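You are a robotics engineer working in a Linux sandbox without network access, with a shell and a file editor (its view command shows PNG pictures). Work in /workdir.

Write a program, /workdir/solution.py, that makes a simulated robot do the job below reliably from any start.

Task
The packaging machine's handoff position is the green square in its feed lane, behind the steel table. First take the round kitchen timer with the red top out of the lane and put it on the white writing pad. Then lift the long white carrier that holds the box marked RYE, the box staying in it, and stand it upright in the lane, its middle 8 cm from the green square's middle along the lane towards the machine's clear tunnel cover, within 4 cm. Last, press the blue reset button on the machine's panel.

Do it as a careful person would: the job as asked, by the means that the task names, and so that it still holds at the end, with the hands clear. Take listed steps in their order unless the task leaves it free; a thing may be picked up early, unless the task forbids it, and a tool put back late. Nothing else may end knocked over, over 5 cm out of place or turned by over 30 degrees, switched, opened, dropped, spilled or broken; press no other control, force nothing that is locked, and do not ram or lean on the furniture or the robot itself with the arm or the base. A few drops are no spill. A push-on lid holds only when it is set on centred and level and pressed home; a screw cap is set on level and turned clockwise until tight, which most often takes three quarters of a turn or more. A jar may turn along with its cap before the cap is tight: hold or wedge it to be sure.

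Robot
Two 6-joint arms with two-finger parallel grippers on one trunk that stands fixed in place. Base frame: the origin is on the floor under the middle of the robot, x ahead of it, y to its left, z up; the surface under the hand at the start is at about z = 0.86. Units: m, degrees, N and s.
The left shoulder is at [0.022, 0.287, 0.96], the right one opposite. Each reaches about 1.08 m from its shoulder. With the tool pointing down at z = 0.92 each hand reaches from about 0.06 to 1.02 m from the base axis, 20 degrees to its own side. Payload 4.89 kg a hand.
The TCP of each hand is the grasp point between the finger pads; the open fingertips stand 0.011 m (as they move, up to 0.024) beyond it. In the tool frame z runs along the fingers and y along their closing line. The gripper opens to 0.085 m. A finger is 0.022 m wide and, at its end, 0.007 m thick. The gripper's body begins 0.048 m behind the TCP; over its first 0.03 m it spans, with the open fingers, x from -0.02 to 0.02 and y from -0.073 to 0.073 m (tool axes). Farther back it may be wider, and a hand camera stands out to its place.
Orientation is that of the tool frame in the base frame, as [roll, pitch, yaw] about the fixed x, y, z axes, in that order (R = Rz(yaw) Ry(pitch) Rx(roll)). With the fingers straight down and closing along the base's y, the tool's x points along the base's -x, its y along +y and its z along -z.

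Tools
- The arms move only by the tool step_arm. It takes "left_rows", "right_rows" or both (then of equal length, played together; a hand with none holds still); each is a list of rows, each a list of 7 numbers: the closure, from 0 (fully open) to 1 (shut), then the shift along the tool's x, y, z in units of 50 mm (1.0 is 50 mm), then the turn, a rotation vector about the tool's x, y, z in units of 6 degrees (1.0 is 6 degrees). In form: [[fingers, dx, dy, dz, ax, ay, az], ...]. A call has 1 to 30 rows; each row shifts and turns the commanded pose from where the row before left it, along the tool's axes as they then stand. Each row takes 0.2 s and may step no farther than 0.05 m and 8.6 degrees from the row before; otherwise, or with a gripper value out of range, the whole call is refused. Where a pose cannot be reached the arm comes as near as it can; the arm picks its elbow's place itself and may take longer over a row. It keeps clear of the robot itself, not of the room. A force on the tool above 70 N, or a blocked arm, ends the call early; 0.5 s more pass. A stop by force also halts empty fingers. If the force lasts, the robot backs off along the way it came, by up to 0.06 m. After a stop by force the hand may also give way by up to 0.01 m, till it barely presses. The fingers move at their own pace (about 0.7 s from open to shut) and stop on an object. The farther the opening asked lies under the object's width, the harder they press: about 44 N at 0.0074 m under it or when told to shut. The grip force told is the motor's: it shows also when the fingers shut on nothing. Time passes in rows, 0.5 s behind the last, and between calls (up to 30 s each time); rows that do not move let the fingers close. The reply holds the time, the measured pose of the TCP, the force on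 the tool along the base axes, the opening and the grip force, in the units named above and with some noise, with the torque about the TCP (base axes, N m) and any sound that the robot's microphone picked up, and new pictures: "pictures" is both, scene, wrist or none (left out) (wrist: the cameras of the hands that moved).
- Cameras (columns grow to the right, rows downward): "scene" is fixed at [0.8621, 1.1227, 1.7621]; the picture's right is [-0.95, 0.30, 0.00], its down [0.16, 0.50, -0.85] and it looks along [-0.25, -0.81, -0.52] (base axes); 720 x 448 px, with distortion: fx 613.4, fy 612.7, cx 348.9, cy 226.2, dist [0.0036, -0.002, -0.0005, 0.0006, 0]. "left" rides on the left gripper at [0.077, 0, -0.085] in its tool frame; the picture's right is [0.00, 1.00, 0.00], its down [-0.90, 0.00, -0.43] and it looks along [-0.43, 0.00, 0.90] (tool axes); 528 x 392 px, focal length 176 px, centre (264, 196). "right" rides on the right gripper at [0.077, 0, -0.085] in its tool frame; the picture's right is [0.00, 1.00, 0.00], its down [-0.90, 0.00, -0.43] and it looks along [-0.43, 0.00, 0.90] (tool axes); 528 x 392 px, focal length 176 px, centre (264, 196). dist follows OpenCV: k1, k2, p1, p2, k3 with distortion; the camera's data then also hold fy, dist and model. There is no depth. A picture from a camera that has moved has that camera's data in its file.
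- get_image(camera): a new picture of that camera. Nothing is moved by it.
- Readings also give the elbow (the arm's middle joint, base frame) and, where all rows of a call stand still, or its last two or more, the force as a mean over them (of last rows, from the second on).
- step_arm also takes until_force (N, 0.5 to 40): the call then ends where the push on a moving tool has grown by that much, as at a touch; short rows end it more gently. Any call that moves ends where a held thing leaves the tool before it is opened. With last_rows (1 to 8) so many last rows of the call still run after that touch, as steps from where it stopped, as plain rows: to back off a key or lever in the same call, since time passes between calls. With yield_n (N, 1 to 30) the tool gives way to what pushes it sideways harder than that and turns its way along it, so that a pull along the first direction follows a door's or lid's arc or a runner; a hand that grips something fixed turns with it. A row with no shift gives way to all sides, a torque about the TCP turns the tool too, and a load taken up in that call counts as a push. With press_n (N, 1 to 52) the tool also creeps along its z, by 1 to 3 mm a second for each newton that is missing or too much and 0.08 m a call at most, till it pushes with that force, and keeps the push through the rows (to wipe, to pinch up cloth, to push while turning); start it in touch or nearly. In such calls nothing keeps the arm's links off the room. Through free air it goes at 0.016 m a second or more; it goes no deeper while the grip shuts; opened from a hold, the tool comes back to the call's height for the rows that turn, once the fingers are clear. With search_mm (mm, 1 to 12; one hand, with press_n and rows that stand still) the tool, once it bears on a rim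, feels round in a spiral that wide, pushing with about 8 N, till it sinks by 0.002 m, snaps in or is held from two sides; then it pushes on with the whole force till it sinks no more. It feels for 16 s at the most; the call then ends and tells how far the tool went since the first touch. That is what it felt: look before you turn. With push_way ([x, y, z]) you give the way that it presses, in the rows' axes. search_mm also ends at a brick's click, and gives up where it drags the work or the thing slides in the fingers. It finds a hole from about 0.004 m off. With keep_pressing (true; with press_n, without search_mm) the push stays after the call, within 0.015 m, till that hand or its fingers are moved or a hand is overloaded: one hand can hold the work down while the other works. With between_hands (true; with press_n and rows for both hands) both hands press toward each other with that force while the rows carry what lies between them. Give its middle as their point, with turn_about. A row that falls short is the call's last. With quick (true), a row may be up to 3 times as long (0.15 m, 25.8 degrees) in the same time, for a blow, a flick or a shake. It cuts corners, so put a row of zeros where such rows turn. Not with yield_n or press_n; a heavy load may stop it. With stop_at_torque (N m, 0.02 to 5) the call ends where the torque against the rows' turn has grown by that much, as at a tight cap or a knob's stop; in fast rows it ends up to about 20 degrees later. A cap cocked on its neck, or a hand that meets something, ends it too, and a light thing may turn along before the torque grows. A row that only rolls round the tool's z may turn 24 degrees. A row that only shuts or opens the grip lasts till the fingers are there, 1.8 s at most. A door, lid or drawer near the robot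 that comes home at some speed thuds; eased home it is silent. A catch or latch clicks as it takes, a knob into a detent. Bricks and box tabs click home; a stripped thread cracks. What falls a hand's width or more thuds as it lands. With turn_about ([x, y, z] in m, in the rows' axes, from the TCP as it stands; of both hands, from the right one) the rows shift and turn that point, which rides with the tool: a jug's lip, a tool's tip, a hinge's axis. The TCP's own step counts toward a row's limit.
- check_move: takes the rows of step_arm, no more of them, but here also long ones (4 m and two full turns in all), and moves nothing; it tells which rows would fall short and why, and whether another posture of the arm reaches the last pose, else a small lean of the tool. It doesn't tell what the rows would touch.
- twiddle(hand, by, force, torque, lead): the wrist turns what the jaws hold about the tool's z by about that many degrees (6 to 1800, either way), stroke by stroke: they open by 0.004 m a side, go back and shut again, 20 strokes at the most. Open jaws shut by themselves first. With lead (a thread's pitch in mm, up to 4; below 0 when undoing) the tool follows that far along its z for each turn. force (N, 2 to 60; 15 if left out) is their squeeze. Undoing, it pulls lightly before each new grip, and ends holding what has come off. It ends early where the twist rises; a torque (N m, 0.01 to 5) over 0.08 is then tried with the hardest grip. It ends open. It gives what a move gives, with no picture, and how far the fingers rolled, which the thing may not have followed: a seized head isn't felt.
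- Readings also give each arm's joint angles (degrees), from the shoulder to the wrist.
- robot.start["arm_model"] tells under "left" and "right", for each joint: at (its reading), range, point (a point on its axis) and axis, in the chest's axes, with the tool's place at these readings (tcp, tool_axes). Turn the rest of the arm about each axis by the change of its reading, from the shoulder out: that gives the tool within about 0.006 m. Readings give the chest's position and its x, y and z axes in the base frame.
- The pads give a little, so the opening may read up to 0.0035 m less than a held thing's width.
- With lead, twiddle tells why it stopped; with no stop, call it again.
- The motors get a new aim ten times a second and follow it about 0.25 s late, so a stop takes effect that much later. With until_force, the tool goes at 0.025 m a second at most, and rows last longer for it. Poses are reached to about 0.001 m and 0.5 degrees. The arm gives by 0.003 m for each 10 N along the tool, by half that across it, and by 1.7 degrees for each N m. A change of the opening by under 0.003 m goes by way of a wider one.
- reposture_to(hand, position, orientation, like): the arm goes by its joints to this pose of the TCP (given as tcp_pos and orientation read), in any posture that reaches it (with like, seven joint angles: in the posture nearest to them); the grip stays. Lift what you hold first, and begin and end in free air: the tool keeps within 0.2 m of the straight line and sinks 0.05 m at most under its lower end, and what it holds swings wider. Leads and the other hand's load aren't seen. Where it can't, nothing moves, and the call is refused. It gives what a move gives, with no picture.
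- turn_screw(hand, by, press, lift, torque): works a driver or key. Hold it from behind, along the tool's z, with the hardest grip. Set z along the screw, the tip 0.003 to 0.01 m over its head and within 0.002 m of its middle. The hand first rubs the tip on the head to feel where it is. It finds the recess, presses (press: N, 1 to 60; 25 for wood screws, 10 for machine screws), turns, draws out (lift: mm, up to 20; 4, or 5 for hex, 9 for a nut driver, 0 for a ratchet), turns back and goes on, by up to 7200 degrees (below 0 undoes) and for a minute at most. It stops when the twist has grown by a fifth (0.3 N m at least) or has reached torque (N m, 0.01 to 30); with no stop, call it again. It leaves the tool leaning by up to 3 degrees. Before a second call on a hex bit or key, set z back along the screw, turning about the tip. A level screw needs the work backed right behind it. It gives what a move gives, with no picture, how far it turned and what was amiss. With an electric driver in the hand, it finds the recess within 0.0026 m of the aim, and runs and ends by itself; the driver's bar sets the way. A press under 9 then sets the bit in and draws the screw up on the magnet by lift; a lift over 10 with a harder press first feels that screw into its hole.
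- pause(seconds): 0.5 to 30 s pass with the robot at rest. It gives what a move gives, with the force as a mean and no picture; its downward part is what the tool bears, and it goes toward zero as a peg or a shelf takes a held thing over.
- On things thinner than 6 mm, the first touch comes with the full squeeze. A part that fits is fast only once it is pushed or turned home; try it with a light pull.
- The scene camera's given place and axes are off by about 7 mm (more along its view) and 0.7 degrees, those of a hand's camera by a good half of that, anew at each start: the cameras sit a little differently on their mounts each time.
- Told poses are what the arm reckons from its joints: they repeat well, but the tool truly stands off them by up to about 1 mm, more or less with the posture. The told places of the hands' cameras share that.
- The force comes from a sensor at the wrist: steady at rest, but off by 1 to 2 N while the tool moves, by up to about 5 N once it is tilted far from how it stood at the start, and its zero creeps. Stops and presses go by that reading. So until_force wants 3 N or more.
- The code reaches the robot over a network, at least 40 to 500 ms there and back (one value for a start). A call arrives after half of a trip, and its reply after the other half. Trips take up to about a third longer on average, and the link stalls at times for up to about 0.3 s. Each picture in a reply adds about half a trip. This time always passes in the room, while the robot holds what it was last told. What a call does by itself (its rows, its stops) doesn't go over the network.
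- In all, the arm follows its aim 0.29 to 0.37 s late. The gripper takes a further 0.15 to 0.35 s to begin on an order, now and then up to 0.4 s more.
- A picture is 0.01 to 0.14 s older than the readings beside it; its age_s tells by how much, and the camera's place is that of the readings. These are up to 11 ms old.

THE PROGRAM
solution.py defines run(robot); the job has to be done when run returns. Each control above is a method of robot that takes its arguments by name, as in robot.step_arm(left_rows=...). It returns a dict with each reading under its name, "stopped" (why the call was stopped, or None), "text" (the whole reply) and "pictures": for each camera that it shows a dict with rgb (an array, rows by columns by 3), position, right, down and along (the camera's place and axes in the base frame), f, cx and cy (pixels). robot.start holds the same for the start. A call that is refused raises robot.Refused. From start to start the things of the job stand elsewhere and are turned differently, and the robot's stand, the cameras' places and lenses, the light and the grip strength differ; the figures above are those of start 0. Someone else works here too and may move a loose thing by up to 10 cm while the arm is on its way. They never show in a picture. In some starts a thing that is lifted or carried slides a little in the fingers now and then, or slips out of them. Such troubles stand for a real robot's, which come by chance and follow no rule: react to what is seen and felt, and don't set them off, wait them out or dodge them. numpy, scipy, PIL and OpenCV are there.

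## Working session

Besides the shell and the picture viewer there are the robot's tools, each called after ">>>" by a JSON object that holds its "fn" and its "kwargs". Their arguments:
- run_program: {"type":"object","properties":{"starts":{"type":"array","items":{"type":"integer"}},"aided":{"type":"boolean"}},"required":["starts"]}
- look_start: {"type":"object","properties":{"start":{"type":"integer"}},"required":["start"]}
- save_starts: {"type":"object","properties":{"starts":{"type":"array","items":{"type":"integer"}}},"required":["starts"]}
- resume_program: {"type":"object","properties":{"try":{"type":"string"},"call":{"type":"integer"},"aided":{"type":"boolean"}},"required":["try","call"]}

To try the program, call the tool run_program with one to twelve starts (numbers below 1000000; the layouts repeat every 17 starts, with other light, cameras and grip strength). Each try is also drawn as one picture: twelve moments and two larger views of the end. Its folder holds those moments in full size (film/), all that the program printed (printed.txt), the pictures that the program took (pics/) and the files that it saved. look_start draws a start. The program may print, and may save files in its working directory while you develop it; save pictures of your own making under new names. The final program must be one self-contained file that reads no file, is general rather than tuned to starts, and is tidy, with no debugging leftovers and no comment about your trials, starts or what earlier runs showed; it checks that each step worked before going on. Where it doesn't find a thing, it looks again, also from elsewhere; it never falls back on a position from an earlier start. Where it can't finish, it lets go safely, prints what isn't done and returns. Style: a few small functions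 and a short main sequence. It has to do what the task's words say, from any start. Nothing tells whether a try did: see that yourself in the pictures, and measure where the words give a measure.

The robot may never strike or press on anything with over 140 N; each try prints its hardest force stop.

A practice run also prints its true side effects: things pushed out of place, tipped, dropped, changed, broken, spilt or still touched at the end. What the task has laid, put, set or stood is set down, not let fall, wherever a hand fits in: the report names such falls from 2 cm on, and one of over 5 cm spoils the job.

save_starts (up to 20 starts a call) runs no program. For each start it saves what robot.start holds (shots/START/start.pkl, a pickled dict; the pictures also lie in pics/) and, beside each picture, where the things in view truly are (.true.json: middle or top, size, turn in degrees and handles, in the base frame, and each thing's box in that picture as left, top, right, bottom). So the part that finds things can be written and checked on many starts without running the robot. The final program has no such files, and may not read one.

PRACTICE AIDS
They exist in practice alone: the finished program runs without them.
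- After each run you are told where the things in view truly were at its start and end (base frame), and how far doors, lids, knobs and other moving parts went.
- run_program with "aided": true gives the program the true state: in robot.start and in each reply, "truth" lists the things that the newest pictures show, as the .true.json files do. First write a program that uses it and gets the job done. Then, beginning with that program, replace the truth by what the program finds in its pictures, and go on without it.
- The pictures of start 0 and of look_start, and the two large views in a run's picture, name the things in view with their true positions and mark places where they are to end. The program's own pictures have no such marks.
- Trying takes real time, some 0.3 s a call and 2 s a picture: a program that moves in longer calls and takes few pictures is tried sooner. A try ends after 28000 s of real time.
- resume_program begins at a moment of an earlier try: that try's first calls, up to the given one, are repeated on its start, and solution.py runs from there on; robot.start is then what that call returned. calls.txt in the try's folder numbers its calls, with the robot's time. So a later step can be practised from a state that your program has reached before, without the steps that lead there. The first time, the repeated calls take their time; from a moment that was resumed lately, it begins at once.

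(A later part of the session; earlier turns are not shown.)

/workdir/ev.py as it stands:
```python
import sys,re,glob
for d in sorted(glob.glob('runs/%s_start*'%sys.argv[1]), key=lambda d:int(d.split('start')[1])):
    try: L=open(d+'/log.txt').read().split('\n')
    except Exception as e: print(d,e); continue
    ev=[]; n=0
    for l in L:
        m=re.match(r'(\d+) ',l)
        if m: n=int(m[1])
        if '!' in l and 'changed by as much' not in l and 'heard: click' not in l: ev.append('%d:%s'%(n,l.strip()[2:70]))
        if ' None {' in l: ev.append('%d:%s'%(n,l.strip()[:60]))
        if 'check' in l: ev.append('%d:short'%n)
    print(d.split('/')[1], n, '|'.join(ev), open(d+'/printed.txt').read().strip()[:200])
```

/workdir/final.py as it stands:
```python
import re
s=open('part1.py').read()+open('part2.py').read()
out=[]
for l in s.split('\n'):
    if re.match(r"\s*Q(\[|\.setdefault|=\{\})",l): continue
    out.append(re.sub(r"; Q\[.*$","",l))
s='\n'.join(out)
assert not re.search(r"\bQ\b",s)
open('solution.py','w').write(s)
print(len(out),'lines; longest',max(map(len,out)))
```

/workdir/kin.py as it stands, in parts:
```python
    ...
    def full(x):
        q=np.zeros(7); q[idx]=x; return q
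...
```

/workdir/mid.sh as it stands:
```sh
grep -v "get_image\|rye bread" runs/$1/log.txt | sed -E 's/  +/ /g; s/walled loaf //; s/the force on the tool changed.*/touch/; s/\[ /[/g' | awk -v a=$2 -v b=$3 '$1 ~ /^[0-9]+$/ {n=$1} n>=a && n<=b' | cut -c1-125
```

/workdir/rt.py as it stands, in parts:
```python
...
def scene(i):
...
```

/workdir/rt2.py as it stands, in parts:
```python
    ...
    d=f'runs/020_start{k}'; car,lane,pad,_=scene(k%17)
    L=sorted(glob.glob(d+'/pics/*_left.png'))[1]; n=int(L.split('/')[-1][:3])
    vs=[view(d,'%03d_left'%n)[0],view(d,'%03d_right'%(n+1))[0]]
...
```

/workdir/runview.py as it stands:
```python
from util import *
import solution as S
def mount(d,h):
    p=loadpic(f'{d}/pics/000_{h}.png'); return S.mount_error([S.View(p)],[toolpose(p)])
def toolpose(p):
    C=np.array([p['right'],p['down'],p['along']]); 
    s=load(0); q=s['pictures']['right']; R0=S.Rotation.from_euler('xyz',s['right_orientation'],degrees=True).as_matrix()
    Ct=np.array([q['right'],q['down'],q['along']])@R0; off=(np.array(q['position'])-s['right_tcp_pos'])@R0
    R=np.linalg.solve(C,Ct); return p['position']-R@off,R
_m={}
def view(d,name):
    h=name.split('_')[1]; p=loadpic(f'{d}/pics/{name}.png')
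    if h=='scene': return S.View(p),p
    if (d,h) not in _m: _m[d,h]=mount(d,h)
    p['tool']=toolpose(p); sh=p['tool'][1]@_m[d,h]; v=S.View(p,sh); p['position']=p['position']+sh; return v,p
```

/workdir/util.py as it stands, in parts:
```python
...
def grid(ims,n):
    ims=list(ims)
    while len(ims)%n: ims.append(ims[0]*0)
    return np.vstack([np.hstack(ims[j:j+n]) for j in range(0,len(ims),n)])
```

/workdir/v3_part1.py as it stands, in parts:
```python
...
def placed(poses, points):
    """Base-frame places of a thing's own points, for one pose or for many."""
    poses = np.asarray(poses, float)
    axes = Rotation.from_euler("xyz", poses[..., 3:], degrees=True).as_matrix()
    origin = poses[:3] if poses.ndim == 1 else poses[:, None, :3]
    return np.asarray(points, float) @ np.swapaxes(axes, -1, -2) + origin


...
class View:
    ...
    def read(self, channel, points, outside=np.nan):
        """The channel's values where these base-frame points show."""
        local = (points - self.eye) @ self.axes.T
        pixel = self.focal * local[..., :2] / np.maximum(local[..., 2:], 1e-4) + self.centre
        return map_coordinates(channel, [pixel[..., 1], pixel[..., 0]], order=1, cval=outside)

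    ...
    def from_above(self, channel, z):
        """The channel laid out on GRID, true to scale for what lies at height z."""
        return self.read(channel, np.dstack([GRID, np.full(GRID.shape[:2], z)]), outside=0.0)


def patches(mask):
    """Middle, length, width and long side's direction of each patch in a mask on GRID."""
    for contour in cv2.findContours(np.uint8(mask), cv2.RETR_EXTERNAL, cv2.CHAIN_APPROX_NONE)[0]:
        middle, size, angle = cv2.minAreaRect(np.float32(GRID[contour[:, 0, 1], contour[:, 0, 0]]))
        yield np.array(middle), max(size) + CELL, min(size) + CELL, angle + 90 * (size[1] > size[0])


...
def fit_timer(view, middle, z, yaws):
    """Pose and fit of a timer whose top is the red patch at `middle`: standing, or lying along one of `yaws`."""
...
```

View /workdir/v/a.png

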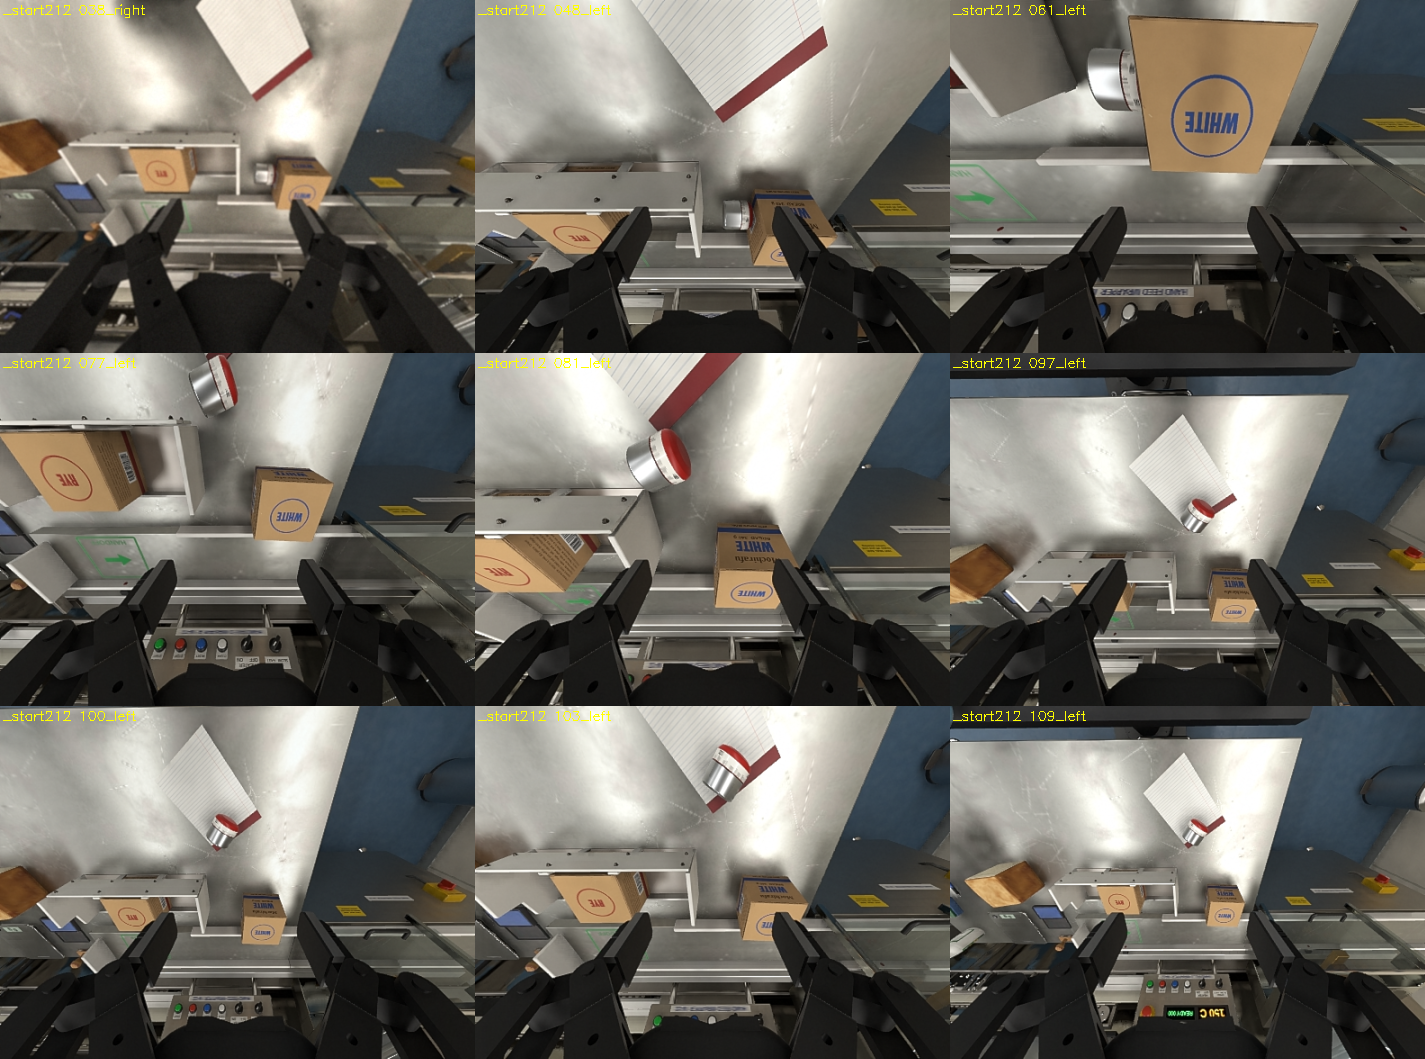

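```bash
cd /workdir && cat > peek.py <<'E'
import numpy as np
def run(robot):
    r=robot.start
    print(r['t'],r['stopped'])
    for h in ('left','right'):
        print(h[0], r[h + '_tcp_pos'], r[h + '_orientation'], 'F', r[h + '_wrist_force'], 'M', r[h + '_moment'], 'w', r[h + '_width'], r[h + '_gripper_force'])
    print([l[:150] for l in r['text'].split('\n') if not l.startswith(('t:', 'left_', 'right_', 'chest'))])
    for c in ('scene','left','right'):
        q=robot.get_image(camera=c)
        if c=='scene': print([(t['name'],t['centre'],t['yaw'],t['tilt']) for t in q['truth'] if 'carrier' in t['name']])
E
cp peek.py solution.py; python3 ev.py 022; sh mid.sh 022_start243 40 75
```

```text
022_start212 95 33:heard: thud|33:stopped in row 9 (right hand): the held thing left the tool; the com 
022_start243 85  
42 73.3 l [0.5424, -0.053, 1.0244] [180 30 180] F [-1.1, 0.7, 0.3] M [-0.1, -0.14, 0.01] w 0.0281 0.1
42 73.3 r [0.5396, -0.4271, 1.0386] [-180 15 180] F [0.1, -0.2, 0.0] M [-0.01, 0.02, 0.02] w 0.0277 0.0
43 77.2 l [0.5424, -0.0529, 0.9549] [180 30 180] F [-1.0, 0.6, 0.6] M [-0.07, -0.08, 0.02] w 0.0281 0.1
43 77.2 r [0.5394, -0.427, 0.9684] [180 15 180] F [0.1, -0.4, 0.3] M [0.03, 0.04, 0.03] w 0.0277 0.1
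44 79.3 l [0.5424, -0.0529, 0.9549] [-180 30 180] F [-1.4, -0.1, 1.3] M [-0.01, 0.23, 0.08] w 0.0079 31.9
44 79.3 r [0.539, -0.4269, 0.9684] [180 15 180] F [0.6, 0.0, 0.4] M [0.0, -0.24, 0.14] w 0.0079 31.8
45 80.8 l [0.5411, -0.0515, 0.9882] [177 30 178] F [-1.0, 3.0, -10.0] M [1.43, -0.01, 0.0] w 0.0094 32.1
45 80.8 r [0.5408, -0.4272, 1.0024] [179 15 179] F [0.0, -3.4, -0.2] M [0.51, -0.1, 0.0] w 0.0094 31.8
 TRUE carrier [0.544, -0.238, 0.946] 0.0 5
46 82.2 l [0.5419, -0.0514, 0.9848] [177 30 178] F [-0.9, 0.3, -8.7] M [0.92, -0.18, -0.08] w 0.0086 31.6
46 82.2 r [0.5408, -0.4272, 1.0019] [178 15 179] F [1.6, 0.1, 1.3] M [0.61, 0.25, 0.05] w 0.0086 31.9
 ! stopped in row 3 (right hand): touch
 TRUE carrier [0.544, -0.238, 0.944] 0.0 5
47 85.0 l [0.5411, -0.0521, 0.9553] [-179 30 180] F [-1.5, -0.5, -5.1] M [0.13, -0.13, -0.11] w 0.0079 31.5
 ! stopped in row 11 (left hand): touch
 TRUE carrier [0.543, -0.241, 0.929] 0.0 0
48 86.3 r [0.5405, -0.4258, 1.0021] [180 15 180] F [-0.7, 1.2, 1.0] M [0.02, 0.12, 0.12] w 0.0079 32.5
 ! stopped in row 3 (right hand): touch
49 88.4 l [0.5419, -0.0519, 0.9556] [-179 30 180] F [-1.6, 0.4, 0.4] M [-0.06, -0.2, 0.04] w 0.0277 0.1
49 88.4 r [0.5405, -0.4257, 1.0021] [180 15 180] F [0.0, -0.8, -0.4] M [0.07, 0.01, 0.04] w 0.0277 0.1
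50 90.2 l [0.5411, -0.0522, 1.0799] [-179 30 180] F [-1.0, 0.6, 0.8] M [-0.08, -0.09, 0.02] w 0.0277 0.1
50 90.2 r [0.5401, -0.4256, 1.0793] [180 15 180] F [0.1, -0.5, -0.7] M [0.03, 0.0, 0.04] w 0.0277 0.0
51 91.3 l [0.5431, -0.053, 1.0502] [-180 30 180] F [-0.4, 0.5, 0.8] M [-0.07, -0.01, 0.03] w 0.0277 0.2
51 91.3 r [0.5412, -0.4276, 1.0636] [180 15 179] F [0.5, 0.1, -0.5] M [-0.07, 0.06, 0.0] w 0.0277 0.1
 find_carrier [0.5432 -0.2411 0.86 0. 0. -0.4588] {'rye': [0.25, 0.211], 'carrier': [0.392, 0.392, 0.392]} ERR [-0.8 -0.1]
54 95.5 l [0.5404, -0.0524, 1.0248] [-180 30 180] F [-0.9, 0.5, 1.2] M [-0.06, -0.06, 0.04] w 0.0277 0.1
54 95.5 r [0.5379, -0.4266, 1.0375] [-180 15 180] F [0.2, -0.2, -0.2] M [0.0, 0.02, 0.02] w 0.0277 0.0
55 99.2 l [0.5407, -0.0522, 0.9547] [180 30 180] F [-1.6, 0.7, 1.1] M [-0.09, -0.14, 0.02] w 0.0277 0.0
55 99.2 r [0.5377, -0.4258, 0.9686] [180 15 179] F [0.5, -0.8, 0.3] M [0.07, 0.08, 0.04] w 0.0277 0.1
56 101.3 l [0.5407, -0.0521, 0.9547] [180 30 180] F [-1.6, 1.4, 2.1] M [-0.03, 0.36, 0.05] w 0.0079 32.1
56 101.3 r [0.5376, -0.4258, 0.9686] [180 15 180] F [0.2, -1.2, -0.2] M [-0.01, -0.43, 0.2] w 0.0079 31.9
57 102.8 l [0.5407, -0.0523, 0.9897] [179 30 179] F [-0.2, 1.5, -6.0] M [0.28, -0.05, 0.21] w 0.0079 31.5
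57 102.8 r [0.5372, -0.4263, 1.0027] [179 15 179] F [-0.2, -1.8, -5.2] M [0.17, 0.0, 0.08] w 0.0079 31.3
 TRUE carrier [0.543, -0.241, 0.96] 0.0 1
58 104.7 l [0.6206, -0.0517, 0.9901] [-180 30 180] F [-1.2, 3.6, -4.8] M [0.11, 0.0, 0.04] w 0.0076 31.4
58 104.7 r [0.6179, -0.4255, 1.0032] [-180 15 180] F [0.3, -5.0, -4.8] M [0.29, -0.01, -0.1] w 0.0079 31.5
 TRUE carrier [0.624, -0.241, 0.958] 0.0 0
59 106.4 l [0.6184, 0.0267, 0.9905] [-180 30 -180] F [-1.1, 0.6, -4.9] M [0.07, -0.06, 0.01] w 0.0079 32.3
59 106.4 r [0.6199, -0.3471, 1.0021] [-180 15 -180] F [0.7, -1.2, -5.0] M [0.22, 0.08, 0.05] w 0.0079 31.9
 TRUE carrier [0.624, -0.162, 0.957] 0.0 0
60 108.0 l [0.6786, 0.0263, 0.9899] [-180 30 -180] F [-0.7, -2.4, -4.8] M [0.07, -0.11, 0.11] w 0.0079 31.7
60 108.0 r [0.6808, -0.3473, 1.0029] [-180 15 -180] F [-0.4, 2.1, -5.5] M [0.08, 0.04, 0.08] w 0.0079 31.9
 TRUE carrier [0.684, -0.163, 0.957] 0.0 0
61 110.8 l [0.6788, 0.0272, 1.0698] [179 30 180] F [-1.1, -1.0, -6.0] M [0.27, -0.16, 0.09] w 0.0079 31.6
61 110.8 r [0.6809, -0.3466, 1.0838] [180 15 -180] F [-0.2, 0.6, -4.8] M [0.3, 0.01, 0.06] w 0.0079 31.6
 TRUE carrier [0.684, -0.161, 1.034] 0.0 1
62 112.3 l [0.7051, 0.0265, 1.0697] [180 30 180] F [-1.1, -0.1, -7.6] M [0.46, -0.02, -0.15] w 0.0079 31.8
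62 112.3 r [0.7059, -0.3475, 1.0836] [180 15 180] F [0.3, 0.2, -3.1] M [0.54, -0.08, 0.03] w 0.0079 31.6
 TRUE carrier [0.71, -0.162, 1.034] 0.0 1
63 113.8 l [0.7051, 0.0273, 1.1198] [180 30 -180] F [-0.6, -1.0, -8.2] M [0.7, 0.1, 0.05] w 0.0079 31.5
63 113.8 r [0.7069, -0.3466, 1.133] [180 15 -180] F [0.4, 0.5, -3.1] M [0.69, -0.1, 0.06] w 0.0079 31.8
 TRUE carrier [0.71, -0.161, 1.084] 0.0 1
64 116.5 l [0.8703, 0.028, 1.1205] [-180 30 -180] F [-1.5, -3.3, -7.2] M [0.42, -0.29, -0.03] w 0.0079 31.9
64 116.5 r [0.8723, -0.3457, 1.1322] [-180 15 -180] F [0.0, 3.2, -2.5] M [0.71, 0.17, -0.01] w 0.0079 32.0
 TRUE carrier [0.875, -0.161, 1.08] 0.0 0
65 117.8 l [0.8706, 0.0482, 1.1198] [-180 30 -180] F [-1.4, -3.1, -6.2] M [0.27, -0.26, 0.01] w 0.0079 32.3
65 117.8 r [0.8717, -0.3255, 1.1318] [-180 15 -180] F [0.2, 2.7, -4.0] M [0.44, 0.15, 0.01] w 0.0079 31.9
 TRUE carrier [0.875, -0.141, 1.08] 0.0 0
66 124.3 l [0.8707, 0.0475, 1.0119] [180 30 -180] F [-0.7, -2.4, -6.1] M [0.22, -0.21, 0.11] w 0.0079 31.9
66 124.3 r [0.8729, -0.3261, 1.027] [-180 15 -180] F [-0.2, 2.2, -2.9] M [0.46, 0.15, 0.01] w 0.0079 31.6
 ! stopped in row 29 (right hand): touch
 TRUE carrier [0.876, -0.141, 0.971] 0.0 1
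67 125.8 l [0.8702, 0.0473, 1.0076] [-179 30 -180] F [-0.8, -1.1, -3.7] M [0.01, 0.26, 0.12] w 0.0079 31.7
 ! stopped in row 4 (left hand): touch
 TRUE carrier [0.875, -0.142, 0.969] 0.0 0
68 127.2 r [0.8726, -0.3256, 1.0271] [-179 15 -180] F [0.7, 0.0, -5.4] M [0.3, -0.21, -0.07] w 0.0079 32.3
 ! stopped in row 3 (right hand): touch
69 130.1 l [0.8702, 0.048, 1.0076] [-180 30 -180] F [-1.4, -0.2, 0.8] M [0.02, -0.14, 0.08] w 0.0277 0.0
69 130.1 r [0.8719, -0.3263, 1.0268] [-179 15 -180] F [0.6, -0.3, -0.2] M [0.03, 0.09, 0.02] w 0.0277 0.1
70 131.6 l [0.8703, 0.0479, 1.0788] [-180 30 -180] F [-0.6, 0.7, 0.6] M [-0.11, -0.04, 0.01] w 0.0277 0.0
70 131.6 r [0.8717, -0.3263, 1.0804] [-179 15 -180] F [-0.1, -0.1, -0.3] M [-0.02, -0.01, 0.0] w 0.0277 0.1
71 132.8 l [0.8706, 0.0486, 1.0908] [180 30 -180] F [-0.4, 0.5, 1.0] M [-0.06, 0.01, 0.01] w 0.0277 0.0
71 132.8 r [0.8721, -0.3254, 1.1029] [-180 15 -180] F [0.2, -0.4, -0.4] M [0.03, 0.03, 0.01] w 0.0277 0.1
 find_carrier [0.8748 -0.1422 0.9 0. 0. 0.046 ] {'rye': [0.258, 0.205], 'carrier': [0.399, 0.399, 0.399]} ERR [-0.2 -1.2]
74 139.6 r [0.4494, -0.549, 1.2202] [-180 0 -180] F [-0.2, -0.1, -0.2] M [0.0, -0.02, -0.01] w 0.0853 0.1
75 141.5 l [0.8403, 0.0486, 1.1307] [180 30 -180] F [-0.9, 0.6, 0.6] M [-0.09, -0.08, 0.02] w 0.085 0.1
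```

>>> {"fn": "resume_program", "kwargs": {"try": "021_start243", "call": 82, "aided": true}}

```text
start 243: the program ran to its end; ended at 143 s after 3 calls; force stops 0; side effects: carrier is still touched; picture: runs/023_start243/film.png
truly, at the start (base frame, m): kitchen timer middle [0.917, -0.248, 0.917], turned -19.0 degrees; writing pad middle [0.445, 0.08, 0.864], turned 8.0 degrees; walled loaf carrier middle [0.545, -0.242, 0.929], turned 0.0 degrees; packaging machine handoff position top [0.88, -0.22, 0.9], turned -90.0 degrees; packaging machine reset button middle [1.054, 0.02, 1.04], slid to -0.0 (shut 0.0, open 0.004); small rye bread box middle [0.55, -0.241, 0.92], turned -90.0 degrees; bread block middle [0.6, -0.55, 0.919]; small white bread box middle [0.62, 0.119, 0.915], turned -92.0 degrees
truly, at the end (base frame, m): kitchen timer middle [0.443, 0.078, 0.885], turned 56.0 degrees; writing pad middle [0.445, 0.08, 0.864], turned 8.0 degrees; walled loaf carrier middle [0.876, -0.162, 1.092], turned 0.0 degrees; packaging machine reset button middle [1.054, 0.02, 1.04], slid to -0.0 (shut 0.0, open 0.004); feed pusher middle [0.913, -0.379, 0.949], slid to 0.0 (shut 0.0, open 1.28); small rye bread box middle [0.881, -0.161, 1.083], turned -90.0 degrees; packaging machine emergency stop middle [1.04, -0.08, 1.145], slid to 0.0 (shut 0.0, open 0.008); counter clear button middle [1.054, 0.075, 1.04], slid to -0.0 (shut 0.0, open 0.004); packaging machine stop button middle [1.054, -0.035, 1.04], slid to -0.0 (shut 0.0, open 0.004); heater switch middle [1.051, 0.14, 1.04], turned to 35.0 degrees (shut -35.0, open 35.0); packaging machine start button middle [1.054, -0.09, 1.04], slid to -0.0 (shut 0.0, open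 0.004); speed dial middle [1.051, 0.215, 1.04], turned to 40.0 degrees (shut -40.0, open 40.0); rubber stamp middle [0.96, -0.53, 0.899], turned -90.0 degrees; ink pad middle [0.82, -0.535, 0.868], turned -90.0 degrees; small white bread box middle [0.62, 0.119, 0.915], turned -92.0 degrees; bread block middle [0.6, -0.55, 0.919]
truly, parts that move: packaging machine reset button slides from 0 (shut) to 4 (open) mm: -0 at the start, -0 to -0 on the way, -0 at the end; tunnel guard lid turns from 0 (shut) to 195 (open) degrees: -0 at the start, -0 to -0 on the way, -0 at the end; tool drawer slides from 0 (shut) to 360 (open) mm: 0 at the start, 0 to 0 on the way, 0 at the end; dial turns from 0 (shut) to 355 (open) degrees: 0 at the start, 0 to 0.2 on the way, 0 at the end; feed pusher slides from 0 (shut) to 1280 (open) mm: 0 at the start, 0 to 0 on the way, 0 at the end; packaging machine emergency stop slides from 0 (shut) to 8 (open) mm: 0 at the start, 0 to 0 on the way, 0 at the end; packaging machine start button slides from 0 (shut) to 4 (open) mm: -0 at the start, -0 to -0 on the way, -0 at the end; packaging machine stop button slides from 0 (shut) to 4 (open) mm: -0 at the start, -0 to -0 on the way, -0 at the end
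141.3 None
l [0.8701, 0.027, 1.1205] [-179.5, 30.1, -179.5] F [0.4, -3.8, -2.9] M [-0.31, -0.09, 0.26] w 0.0079 31.8
r [0.8718, -0.3463, 1.1338] [-179.6, 15.2, -179.7] F [-1.0, 3.8, -7.1] M [-0.19, 0.09, 0.25] w 0.0079 31.9
["left joints allow a turn about the tool's z of: [190.0, -150.0]", "right joints allow a turn about the tool's z of: [180.0, -170.0]"]
[('walled loaf carrier', [0.876, -0.162, 1.092], 0.0, 1)]
```

>>> {"fn": "resume_program", "kwargs": {"try": "021_start243", "call": 84, "aided": true}}

```text
start 243: the program ran to its end; ended at 151 s after 3 calls; force stops 0; side effects: carrier is still touched; picture: runs/024_start243/film.png
truly, at the start (base frame, m): kitchen timer middle [0.917, -0.248, 0.917], turned -19.0 degrees; writing pad middle [0.445, 0.08, 0.864], turned 8.0 degrees; walled loaf carrier middle [0.545, -0.242, 0.929], turned 0.0 degrees; packaging machine handoff position top [0.88, -0.22, 0.9], turned -90.0 degrees; packaging machine reset button middle [1.054, 0.02, 1.04], slid to -0.0 (shut 0.0, open 0.004); small rye bread box middle [0.55, -0.241, 0.92], turned -90.0 degrees; bread block middle [0.6, -0.55, 0.919]; small white bread box middle [0.62, 0.119, 0.915], turned -92.0 degrees
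truly, at the end (base frame, m): kitchen timer middle [0.443, 0.078, 0.885], turned 56.0 degrees; writing pad middle [0.445, 0.08, 0.864], turned 8.0 degrees; walled loaf carrier middle [0.877, -0.14, 0.975], turned 1.0 degrees; packaging machine reset button middle [1.054, 0.02, 1.04], slid to -0.0 (shut 0.0, open 0.004); feed pusher middle [0.913, -0.379, 0.949], slid to 0.0 (shut 0.0, open 1.28); counter clear button middle [1.054, 0.075, 1.04], slid to -0.0 (shut 0.0, open 0.004); small rye bread box middle [0.882, -0.139, 0.966], turned -89.0 degrees; packaging machine stop button middle [1.054, -0.035, 1.04], slid to -0.0 (shut 0.0, open 0.004); heater switch middle [1.051, 0.14, 1.04], turned to 35.0 degrees (shut -35.0, open 35.0); packaging machine start button middle [1.054, -0.09, 1.04], slid to -0.0 (shut 0.0, open 0.004); speed dial middle [1.051, 0.215, 1.04], turned to 40.0 degrees (shut -40.0, open 40.0); rubber stamp middle [0.96, -0.53, 0.899], turned -90.0 degrees; packaging machine emergency stop middle [1.04, -0.08, 1.145], slid to 0.0 (shut 0.0, open 0.008); ink pad middle [0.82, -0.535, 0.868], turned -90.0 degrees; small white bread box middle [0.62, 0.119, 0.915], turned -92.0 degrees; bread block middle [0.6, -0.55, 0.919]
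truly, parts that move: packaging machine reset button slides from 0 (shut) to 4 (open) mm: -0 at the start, -0 to -0 on the way, -0 at the end; feed pusher slides from 0 (shut) to 1280 (open) mm: 0 at the start, 0 to 0 on the way, 0 at the end; packaging machine emergency stop slides from 0 (shut) to 8 (open) mm: 0 at the start, 0 to 0 on the way, 0 at the end; counter clear button slides from 0 (shut) to 4 (open) mm: -0 at the start, -0 to -0 on the way, -0 at the end; packaging machine stop button slides from 0 (shut) to 4 (open) mm: -0 at the start, -0 to -0 on the way, -0 at the end; heater switch turns from -35 (shut) to 35 (open) degrees: 35 at the start, 35 to 35 on the way, 35 at the end; packaging machine start button slides from 0 (shut) to 4 (open) mm: -0 at the start, -0 to -0 on the way, -0 at the end; speed dial turns from -40 (shut) to 40 (open) degrees: 40 at the start, 40 to 40 on the way, 40 at the end
149.5 None
l [0.871, 0.0488, 1.0022] [179.9, 29.8, -179.7] F [0.2, -4.8, -2.7] M [-0.46, -0.03, 0.41] w 0.0079 31.8
r [0.8741, -0.3246, 1.0146] [179.9, 15.0, -179.6] F [-1.7, 5.0, -6.5] M [0.0, -0.02, 0.34] w 0.0079 31.9
["left joints allow a turn about the tool's z of: [190.0, -160.0]", "right joints allow a turn about the tool's z of: [170.0, -170.0]"]
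[('walled loaf carrier', [0.877, -0.14, 0.975], 1.0, 1)]
```

>>> {"fn": "resume_program", "kwargs": {"try": "021_start243", "call": 86, "aided": true}}

```text
start 243: the program ran to its end; ended at 154 s after 3 calls; force stops 0; side effects: carrier is still touched; picture: runs/025_start243/film.png
truly, at the start (base frame, m): kitchen timer middle [0.917, -0.248, 0.917], turned -19.0 degrees; writing pad middle [0.445, 0.08, 0.864], turned 8.0 degrees; walled loaf carrier middle [0.545, -0.242, 0.929], turned 0.0 degrees; packaging machine handoff position top [0.88, -0.22, 0.9], turned -90.0 degrees; packaging machine reset button middle [1.054, 0.02, 1.04], slid to -0.0 (shut 0.0, open 0.004); small rye bread box middle [0.55, -0.241, 0.92], turned -90.0 degrees; bread block middle [0.6, -0.55, 0.919]; small white bread box middle [0.62, 0.119, 0.915], turned -92.0 degrees
truly, at the end (base frame, m): kitchen timer middle [0.443, 0.078, 0.885], turned 56.0 degrees; writing pad middle [0.445, 0.08, 0.864], turned 8.0 degrees; walled loaf carrier middle [0.877, -0.14, 0.969], turned 1.0 degrees; packaging machine reset button middle [1.054, 0.02, 1.04], slid to -0.0 (shut 0.0, open 0.004); feed pusher middle [0.913, -0.379, 0.949], slid to 0.0 (shut 0.0, open 1.28); counter clear button middle [1.054, 0.075, 1.04], slid to -0.0 (shut 0.0, open 0.004); small rye bread box middle [0.882, -0.138, 0.96], turned -89.0 degrees; heater switch middle [1.051, 0.14, 1.04], turned to 35.0 degrees (shut -35.0, open 35.0); packaging machine stop button middle [1.054, -0.035, 1.04], slid to -0.0 (shut 0.0, open 0.004); packaging machine start button middle [1.054, -0.09, 1.04], slid to -0.0 (shut 0.0, open 0.004); speed dial middle [1.051, 0.215, 1.04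], turned to 40.0 degrees (shut -40.0, open 40.0); rubber stamp middle [0.96, -0.53, 0.899], turned -90.0 degrees; packaging machine emergency stop middle [1.04, -0.08, 1.145], slid to 0.0 (shut 0.0, open 0.008); ink pad middle [0.82, -0.535, 0.868], turned -90.0 degrees; small white bread box middle [0.62, 0.119, 0.915], turned -92.0 degrees; bread block middle [0.6, -0.55, 0.919]
truly, parts that move: packaging machine reset button slides from 0 (shut) to 4 (open) mm: -0 at the start, -0 to -0 on the way, -0 at the end; feed pusher slides from 0 (shut) to 1280 (open) mm: 0 at the start, 0 to 0 on the way, 0 at the end; packaging machine emergency stop slides from 0 (shut) to 8 (open) mm: 0 at the start, 0 to 0 on the way, 0 at the end; counter clear button slides from 0 (shut) to 4 (open) mm: -0 at the start, -0 to -0 on the way, -0 at the end; packaging machine stop button slides from 0 (shut) to 4 (open) mm: -0 at the start, -0 to -0 on the way, -0 at the end; heater switch turns from -35 (shut) to 35 (open) degrees: 35 at the start, 35 to 35 on the way, 35 at the end; packaging machine start button slides from 0 (shut) to 4 (open) mm: -0 at the start, -0 to -0 on the way, -0 at the end; speed dial turns from -40 (shut) to 40 (open) degrees: 40 at the start, 40 to 40 on the way, 40 at the end
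152.8 stopped in row 5 (right hand): the force on the tool changed by as much as was asked; the commanded pose now lies on the row's line, as far along as the tool got
l [0.8707, 0.0496, 0.9977] [179.4, 29.6, -179.6] F [0.1, -0.5, -3.2] M [-0.37, -0.23, 0.12] w 0.0079 31.8
r [0.8743, -0.3235, 1.0077] [-179.7, 14.8, -179.5] F [-1.5, 1.2, -4.8] M [-0.01, 0.05, 0.32] w 0.0079 31.9
["right joints allow a turn about the tool's z of: [170.0, -170.0]", "stopped in row 5 (right hand): the force on the tool changed by as much as was asked; the commanded pose now lies on the row's line, as far along as t"]
[('walled loaf carrier', [0.877, -0.139, 0.969], 1.0, 0)]
```

```bash
cd /workdir && python3 final.py && cat > t7.py <<'E'
from runview import *
from rt import scene
d='runs/021_start212'; car,lane,pad,_=scene(8)
ims=[]
for n in '081_left 097_left 100_left 103_left 106_left 109_left 112_left 115_left 098_scene'.split():
    v,p=view(d,n)
    z=0.864+S.TIMER_CAP_BASE
    a=v.from_above(v.red,z)
    i,j=int((0.43-0.1)/S.CELL),int((0.26+0.9)/S.CELL)
    c=a[i-45:i+45,j-45:j+45]
    ims.append(cv2.resize(cv2.applyColorMap(np.uint8(np.clip(c/1.6,0,1)*255),cv2.COLORMAP_TURBO),(270,270),interpolation=0))
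    print(n,[(m.round(3).tolist(),round(l,3),round(w,3), round(S.fit_timer(v,m,0.864,(an-90,an+90))[1],2)) for m,l,w,an in S.patches(a>0.45) if l>0.03 and m[0]<0.6])
cv2.imwrite('v/a.png',grid(ims,5))
# colour of cap and binding over starts
for d in sorted(glob.glob('runs/02[01]_start*')):
    k=int(d.split('start')[1]); 
    if k==212: continue
    car,lane,pad,_=scene(k%17)
    L=sorted(glob.glob(d+'/pics/*_left.png'))[1]; n=int(L.split('/')[-1][:3])
    f=[x for x in sorted(glob.glob(d+'/pics/*_right.png')) if int(x.split('/')[-1][:3])<n][-1]
    v,p=view(d,f.split('/')[-1][:-4])
    an=np.linspace(0,6.28,24)
    cap=np.vstack([np.c_[r*np.cos(an),r*np.sin(an),np.full(24,0.056)] for r in (0.01,0.02)])
    b=np.c_[np.linspace(-.06,.06,30),np.full(30,0.095),np.zeros(30)]
    print(k,'cap',np.percentile(v.read(v.red,S.placed(pad,cap)),[10,50,90]).round(2),'binding',np.nanpercentile(v.read(v.red,S.placed(pad,b)),[10,50,90]).round(2))
E
python3 t7.py
```

```text
763 lines; longest 116
081_left [([0.472, 0.27], 0.121, 0.054, np.float64(0.32))]
097_left [([0.391, 0.287], 0.073, 0.06, np.float64(0.39))]
100_left [([0.411, 0.294], 0.096, 0.041, np.float64(0.31))]
103_left [([0.419, 0.287], 0.087, 0.043, np.float64(0.26))]
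106_left [([0.405, 0.267], 0.063, 0.025, np.float64(0.51)), ([0.392, 0.307], 0.037, 0.014, np.float64(0.28))]
109_left [([0.412, 0.291], 0.09, 0.039, np.float64(0.27))]
112_left [([0.406, 0.274], 0.075, 0.035, np.float64(0.27))]
115_left [([0.415, 0.302], 0.108, 0.051, np.float64(0.36))]
098_scene [([0.453, 0.304], 0.139, 0.026, np.float64(0.3)), ([0.405, 0.264], 0.072, 0.012, np.float64(0.35))]
200 cap [0.87 1.04 1.14] binding [0.49 0.53 0.58]
201 cap [0.99 1.1  1.17] binding [0.6  0.64 0.69]
202 cap [0.91 1.03 1.12] binding [0.51 0.54 0.56]
203 cap [0.83 1.02 1.14] binding [0.56 0.59 0.62]
204 cap [0.85 1.   1.12] binding [0.54 0.61 0.63]
205 cap [0.86 1.1  1.16] binding [0.59 0.67 0.74]
206 cap [0.95 1.11 1.17] binding [0.59 0.62 0.64]
207 cap [0.92 1.11 1.16] binding [0.62 0.66 0.72]
208 cap [0.89 1.05 1.15] binding [0.53 0.56 0.59]
209 cap [0.9  1.14 1.19] binding [0.57 0.6  0.62]
210 cap [0.92 1.1  1.17] binding [0.55 0.61 0.63]
211 cap [0.9  1.09 1.15] binding [0.63 0.67 0.69]
213 cap [0.88 1.06 1.14] binding [0.61 0.65 0.66]
214 cap [0.92 1.15 1.19] binding [0.56 0.62 0.66]
215 cap [0.93 1.13 1.17] binding [0.54 0.58 0.61]
216 cap [0.9  1.01 1.13] binding [0.57 0.61 0.63]
224 cap [0.87 1.07 1.16] binding [0.61 0.66 0.72]
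225 cap [0.9  1.03 1.16] binding [0.53 0.55 0.57]
226 cap [0.94 1.09 1.16] binding [0.5  0.53 0.55]
227 cap [0.89 1.1  1.2 ] binding [0.54 0.56 0.58]
228 cap [0.88 1.07 1.15] binding [0.61 0.65 0.68]
243 cap [0.67 1.05 1.14] binding [0.53 0.55 0.58]
244 cap [0.85 1.1  1.21] binding [0.52 0.55 0.58]
```

View /workdir/v/a.png

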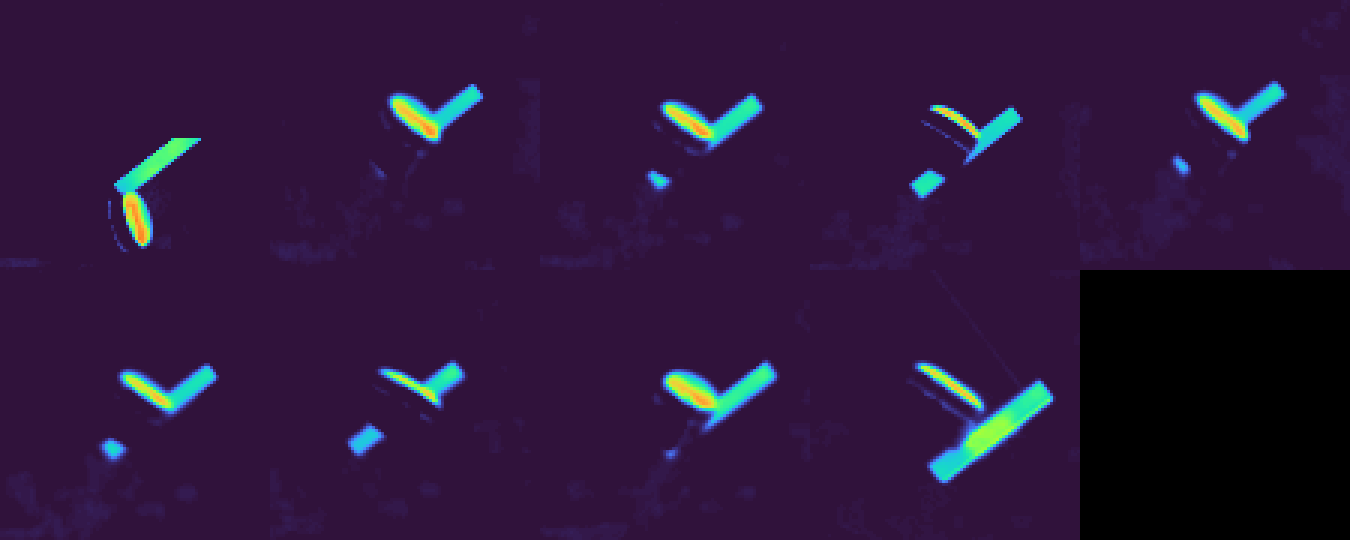

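```bash
cd /workdir && grep -n "def fit_timer" -A34 part1.py; ls runs/022_start212/pics | head -12; sh mid.sh 022_start212 26 64 | cut -c1-140; for f in runs/01[5-9]*/log.txt runs/022*/log.txt; do grep -m1 -E " l \[.* 30 .*w 0.02" $f | sed -E 's/.*(F \[[^]]*\]).*/\1/'; done | tr '\n' ' '
```

```text
215:def fit_timer(view, middle, z, yaws):
216-    """Pose and fit of a timer whose top is the red patch at `middle`: standing, or lying along one of `yaws`."""
217-    steps = np.linspace(-0.06, 0.06, 48)
218-    points = np.array(list(itertools.product(middle[0] + steps, middle[1] + steps, [z + TIMER_CAP_BASE])))
219-    red = view.read(view.red, points, 0.0) > 0.45
220-
221-    def overlap(poses):
222-        shows = cap_shows(view, poses, points)
223-        return (shows & red).sum(1) / (1 + (shows | red).sum(1)) - 0.12 * lying(poses)
224-
225-    fits = [best_fit(overlap, upright(middle, z), [0.01, 0.01, 0, 0, 0, 0], 30)]
226-    for yaw in yaws:
227-        foot = placed(upright(middle, z + TIMER_RADIUS, yaw), [-TIMER_CAP_BASE, 0, 0])
228-        fits.append(best_fit(overlap, np.r_[foot, 0, 90, yaw], [0.025, 0.025, 0, 0, 0, 25], 100))
229-    Q.setdefault('timer',[]).append([f[1] for f in fits]+[0]*(3-len(fits))+[view.read(view.brown, points, 0.0).mean()])
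230-    return max(fits, key=lambda fit: fit[1])
231-
232-
233-def find_timer(view, lane):
234-    """Pose of the timer in the lane or on the table, standing or lying, from its red top."""
235-    fits = []
236-    for z in (LANE_Z, (TABLE_Z + PAD_Z) / 2):
237-        for middle, length, width, angle in patches(view.from_above(view.red, z + TIMER_CAP_BASE) > 0.45):
238-            across = relative(lane, upright(middle, z))[0]
239-            supported = across < LANE_HALF_WIDTH and (across > -LANE_HALF_WIDTH) == (z == LANE_Z)
240-            if supported and 0.035 < length < 0.12:
241-                fits.append(fit_timer(view, middle, z, (angle - 90, angle + 90) if width < 0.85 * length else ()))
242-    pose, quality = max(fits, key=lambda fit: fit[1], default=(None, 0))
243-    return pose if quality > 0.6 else None
244-
245-
246-def timer_is_at(view, timer):
247-    """Whether the near edge of the red top shows where a timer standing here has it, unless a box hides it."""
248-    towards = view.eye - timer[:3]
249-    angles = np.arctan2(towards[1], towards[0]) + np.linspace(-0.8, 0.8, 9)
000_left.json
000_left.png
000_right.json
000_right.png
000_scene.json
000_scene.png
002_scene.json
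002_scene.png
004_right.json
004_right.png
005_scene.json
005_scene.png
28 40.6 r [0.9269, -0.1422, 1.0099] [180 25 140] F [-0.4, -0.2, 0.3] M [0.02, -0.01, 0.04] w 0.0852 0.1
29 43.7 r [0.927, -0.142, 0.9554] [-180 25 140] F [0.0, -0.1, 0.5] M [0.02, 0.05, 0.01] w 0.0852 0.1
 timer_is_at {'at': [1.101, 1.083, 1.101, 1.028, 1.024, 0.907, 0.872, 0.903, 0.767]} 
31 46.4 r [0.927, -0.1419, 0.9559] [-180 25 140] F [0.0, -0.2, 0.6] M [0.05, 0.06, 0.02] w 0.0612 28.3
32 48.0 r [0.9274, -0.1421, 1.0093] [-180 25 140] F [0.1, 0.4, -1.7] M [-0.05, 0.04, -0.02] w 0.0612 28.4
 TRUE kitchen timer [0.928, -0.143, 0.971] -50.0 0
33 51.7 r [0.873, -0.1599, 1.0696] [180 25 -160] F [0.7, -0.8, 0.3] M [0.1, 0.13, 0.06] w 0.0 23.1
 ! heard: thud
 ! stopped in row 9 (right hand): the held thing left the tool; the commanded pose is now the measured one
 TRUE kitchen timer [0.877, -0.159, 0.917] 9.0 0
34 53.5 l [0.4497, 0.5499, 1.2202] [180 0 180] F [-0.5, 0.6, -0.4] M [-0.1, -0.06, -0.02] w 0.0852 0.0
34 53.5 r [0.873, -0.1599, 1.0695] [180 25 -160] F [0.6, -0.9, 0.6] M [0.09, 0.14, 0.06] w 0.0 23.2
35 56.1 r [0.873, -0.1599, 1.0695] [180 25 -160] F [0.1, -0.8, 0.4] M [0.09, 0.05, 0.05] w 0.0852 0.1
36 57.3 r [0.8732, -0.1596, 1.0801] [180 25 -160] F [0.2, -0.3, 0.1] M [0.01, 0.03, 0.01] w 0.0852 0.0
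37 59.1 r [0.8204, -0.1601, 1.1599] [180 8 -180] F [0.0, -0.3, -0.3] M [0.03, 0.03, 0.0] w 0.0852 0.1
 find_timer [0.8771 -0.1564 0.9 0. 0. 0. ] {'timer': [[0.984, 0.0, 0.0, 0.003]]} ERR [0.1 2.6]
40 62.1 r [0.8843, -0.1693, 1.05] [180 14 -180] F [0.3, -0.5, 0.8] M [0.06, 0.08, 0.01] w 0.0852 0.1
 find_timer [0.8782 -0.1577 0.9 0. 0. 0. ] {'timer': [[0.957, 0.0, 0.0, 0.002]]} ERR [1.2 1.3]
 roomy_grip {'room': [-0.011, 0.021, 15.0]} 
43 66.4 r [0.8791, -0.1575, 1.01] [180 15 115] F [0.2, -0.3, 0.0] M [0.04, 0.06, -0.03] w 0.0852 0.0
44 71.0 r [0.8771, -0.1577, 0.9209] [180 15 115] F [0.6, 0.3, 0.3] M [-0.05, 0.13, -0.02] w 0.0852 0.2
 timer_is_at {'at': [1.108, 1.119, 1.056, 1.118, 0.996, 1.055, 0.897, 0.791, 0.739]} 
46 73.7 r [0.8772, -0.1577, 0.9211] [180 15 115] F [0.5, -0.3, 2.7] M [0.01, 0.07, -0.02] w 0.0628 28.6
47 75.5 r [0.8779, -0.1577, 1.0084] [180 15 115] F [-0.3, 0.1, -2.1] M [-0.04, -0.03, 0.01] w 0.0628 28.6
 TRUE kitchen timer [0.878, -0.158, 1.005] 9.0 0
48 79.1 r [0.8778, -0.1582, 1.0364] [180 15 -160] F [0.4, 0.0, -1.8] M [-0.02, 0.05, -0.01] w 0.0628 27.9
 TRUE kitchen timer [0.879, -0.158, 1.033] 94.0 0
49 81.3 r [0.7378, -0.1575, 1.0349] [180 15 -160] F [0.2, -0.5, -2.0] M [0.05, 0.03, 0.0] w 0.0628 28.5
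 TRUE kitchen timer [0.739, -0.157, 1.031] 94.0 0
50 85.2 r [0.6801, 0.1899, 1.036] [180 15 -160] F [0.8, -0.8, -1.6] M [0.12, 0.12, 0.04] w 0.0628 28.0
 TRUE kitchen timer [0.681, 0.19, 1.032] 97.0 0
51 87.8 r [0.5068, 0.249, 1.0356] [-180 15 -160] F [0.3, -0.5, -1.5] M [0.05, 0.07, 0.03] w 0.0628 28.1
 TRUE kitchen timer [0.507, 0.249, 1.032] 97.0 1
52 90.0 r [0.3668, 0.23, 1.0799] [-180 15 -160] F [0.3, -0.3, -1.6] M [0.04, 0.07, 0.02] w 0.0624 27.6
 TRUE kitchen timer [0.367, 0.23, 1.076] 101.0 1
 find_pad [0.3647 0.2283 0.868 0. 0. 307.3669] {'pad': [1.86, 0.63]} ERR [-2.3 1.3]
 roomy_grip {'room': [-0.014, 0.021, 15.0]} 
55 92.5 r [0.3645, 0.2284, 1.0504] [180 15 -153] F [0.6, -0.4, -1.2] M [0.03, 0.11, 0.02] w 0.0624 27.5
 TRUE kitchen timer [0.365, 0.229, 1.046] 108.0 0
56 94.3 r [0.365, 0.2285, 0.9589] [180 15 -153] F [0.6, -0.7, -1.4] M [0.08, 0.09, 0.05] w 0.0624 27.8
 TRUE kitchen timer [0.366, 0.229, 0.955] 108.0 1
57 100.2 r [0.3645, 0.2287, 0.89] [-179 15 -152] F [0.3, -0.3, -1.4] M [0.02, 0.08, 0.01] w 0.0624 27.1
 ! stopped in row 26 (right hand): touch
 TRUE kitchen timer [0.365, 0.229, 0.886] 108.0 1
58 102.2 r [0.3645, 0.2287, 0.89] [-179 15 -152] F [0.2, -0.5, 0.5] M [0.06, 0.07, 0.0] w 0.0852 0.0
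59 104.8 r [0.3641, 0.228, 1.0789] [-179 15 -152] F [0.4, -0.8, -0.2] M [0.12, 0.05, 0.01] w 0.0852 0.1
60 106.8 r [0.3249, 0.2287, 1.1603] [-180 8 180] F [0.2, -0.1, -0.9] M [0.0, 0.03, -0.02] w 0.0852 0.1
 find_timer [0.3672 0.2318 0.864 0. 0. 0. ] {'timer': [[0.857, 0.0, 0.0, 0.0]]} ERR [2.2 2.8]
62 108.6 r [0.3277, 0.2322, 1.1604] [-180 8 -180] F [0.3, -0.2, 0.0] M [0.04, 0.05, 0.0] w 0.0852 0.1
 find_pad [0.3666 0.2304 0.868 0. 0. 307.6428] {'pad': [1.7, 1.0]} ERR [-0.4 3.4]
64 113.2 l [0.6276, 0.1908, 1.1251] [-180 30 180] F [-0.1, 0.2, 0.3] M [-0.02, 0.06, -0.01] w 0.0852 0.0
64 113.2 r [0.6254, -0.184, 1.1369] [-180 15 180] F [0.0, -0.2, 0.2] M [0.02, 0.05, 0.0] w 0.0852 0.1
F [0.1, -1.7, -0.1] F [-1.5, 1.0, 1.0] F [-1.2, -1.0, -0.1] F [0.0, -0.2, -0.1] F [1.3, 1.3, 1.0] F [1.5, 0.2, -0.3] F [-0.2, -0.5, 2.4] F [1.5, 0.9, 0.1] F [0.1, -0.3, -1.5] F [0.8, 0.7, 0.1] F [0.1, -1.3, 1.2] F [-0.1, -0.3, -0.1] F [-1.0, 0.7, 0.4] F [-1.4, -1.1, -0.8] F [0.4, 1.5, -0.4] F [-0.1, 1.3, 1.8] F [0.6, -0.8, -0.1] F [1.3, 0.9, 1.2] F [0.2, 0.2, 0.3] F [0.3, -0.4, 0.3] F [0.3, 0.6, 0.0] F [-0.5, 0.8, 3.7] F [1.8, -0.3, 0.4] F [-1.1, 0.3, 1.3] F [-0.6, 0.0, 0.3] F [-0.8, 0.0, 1.5] 
```

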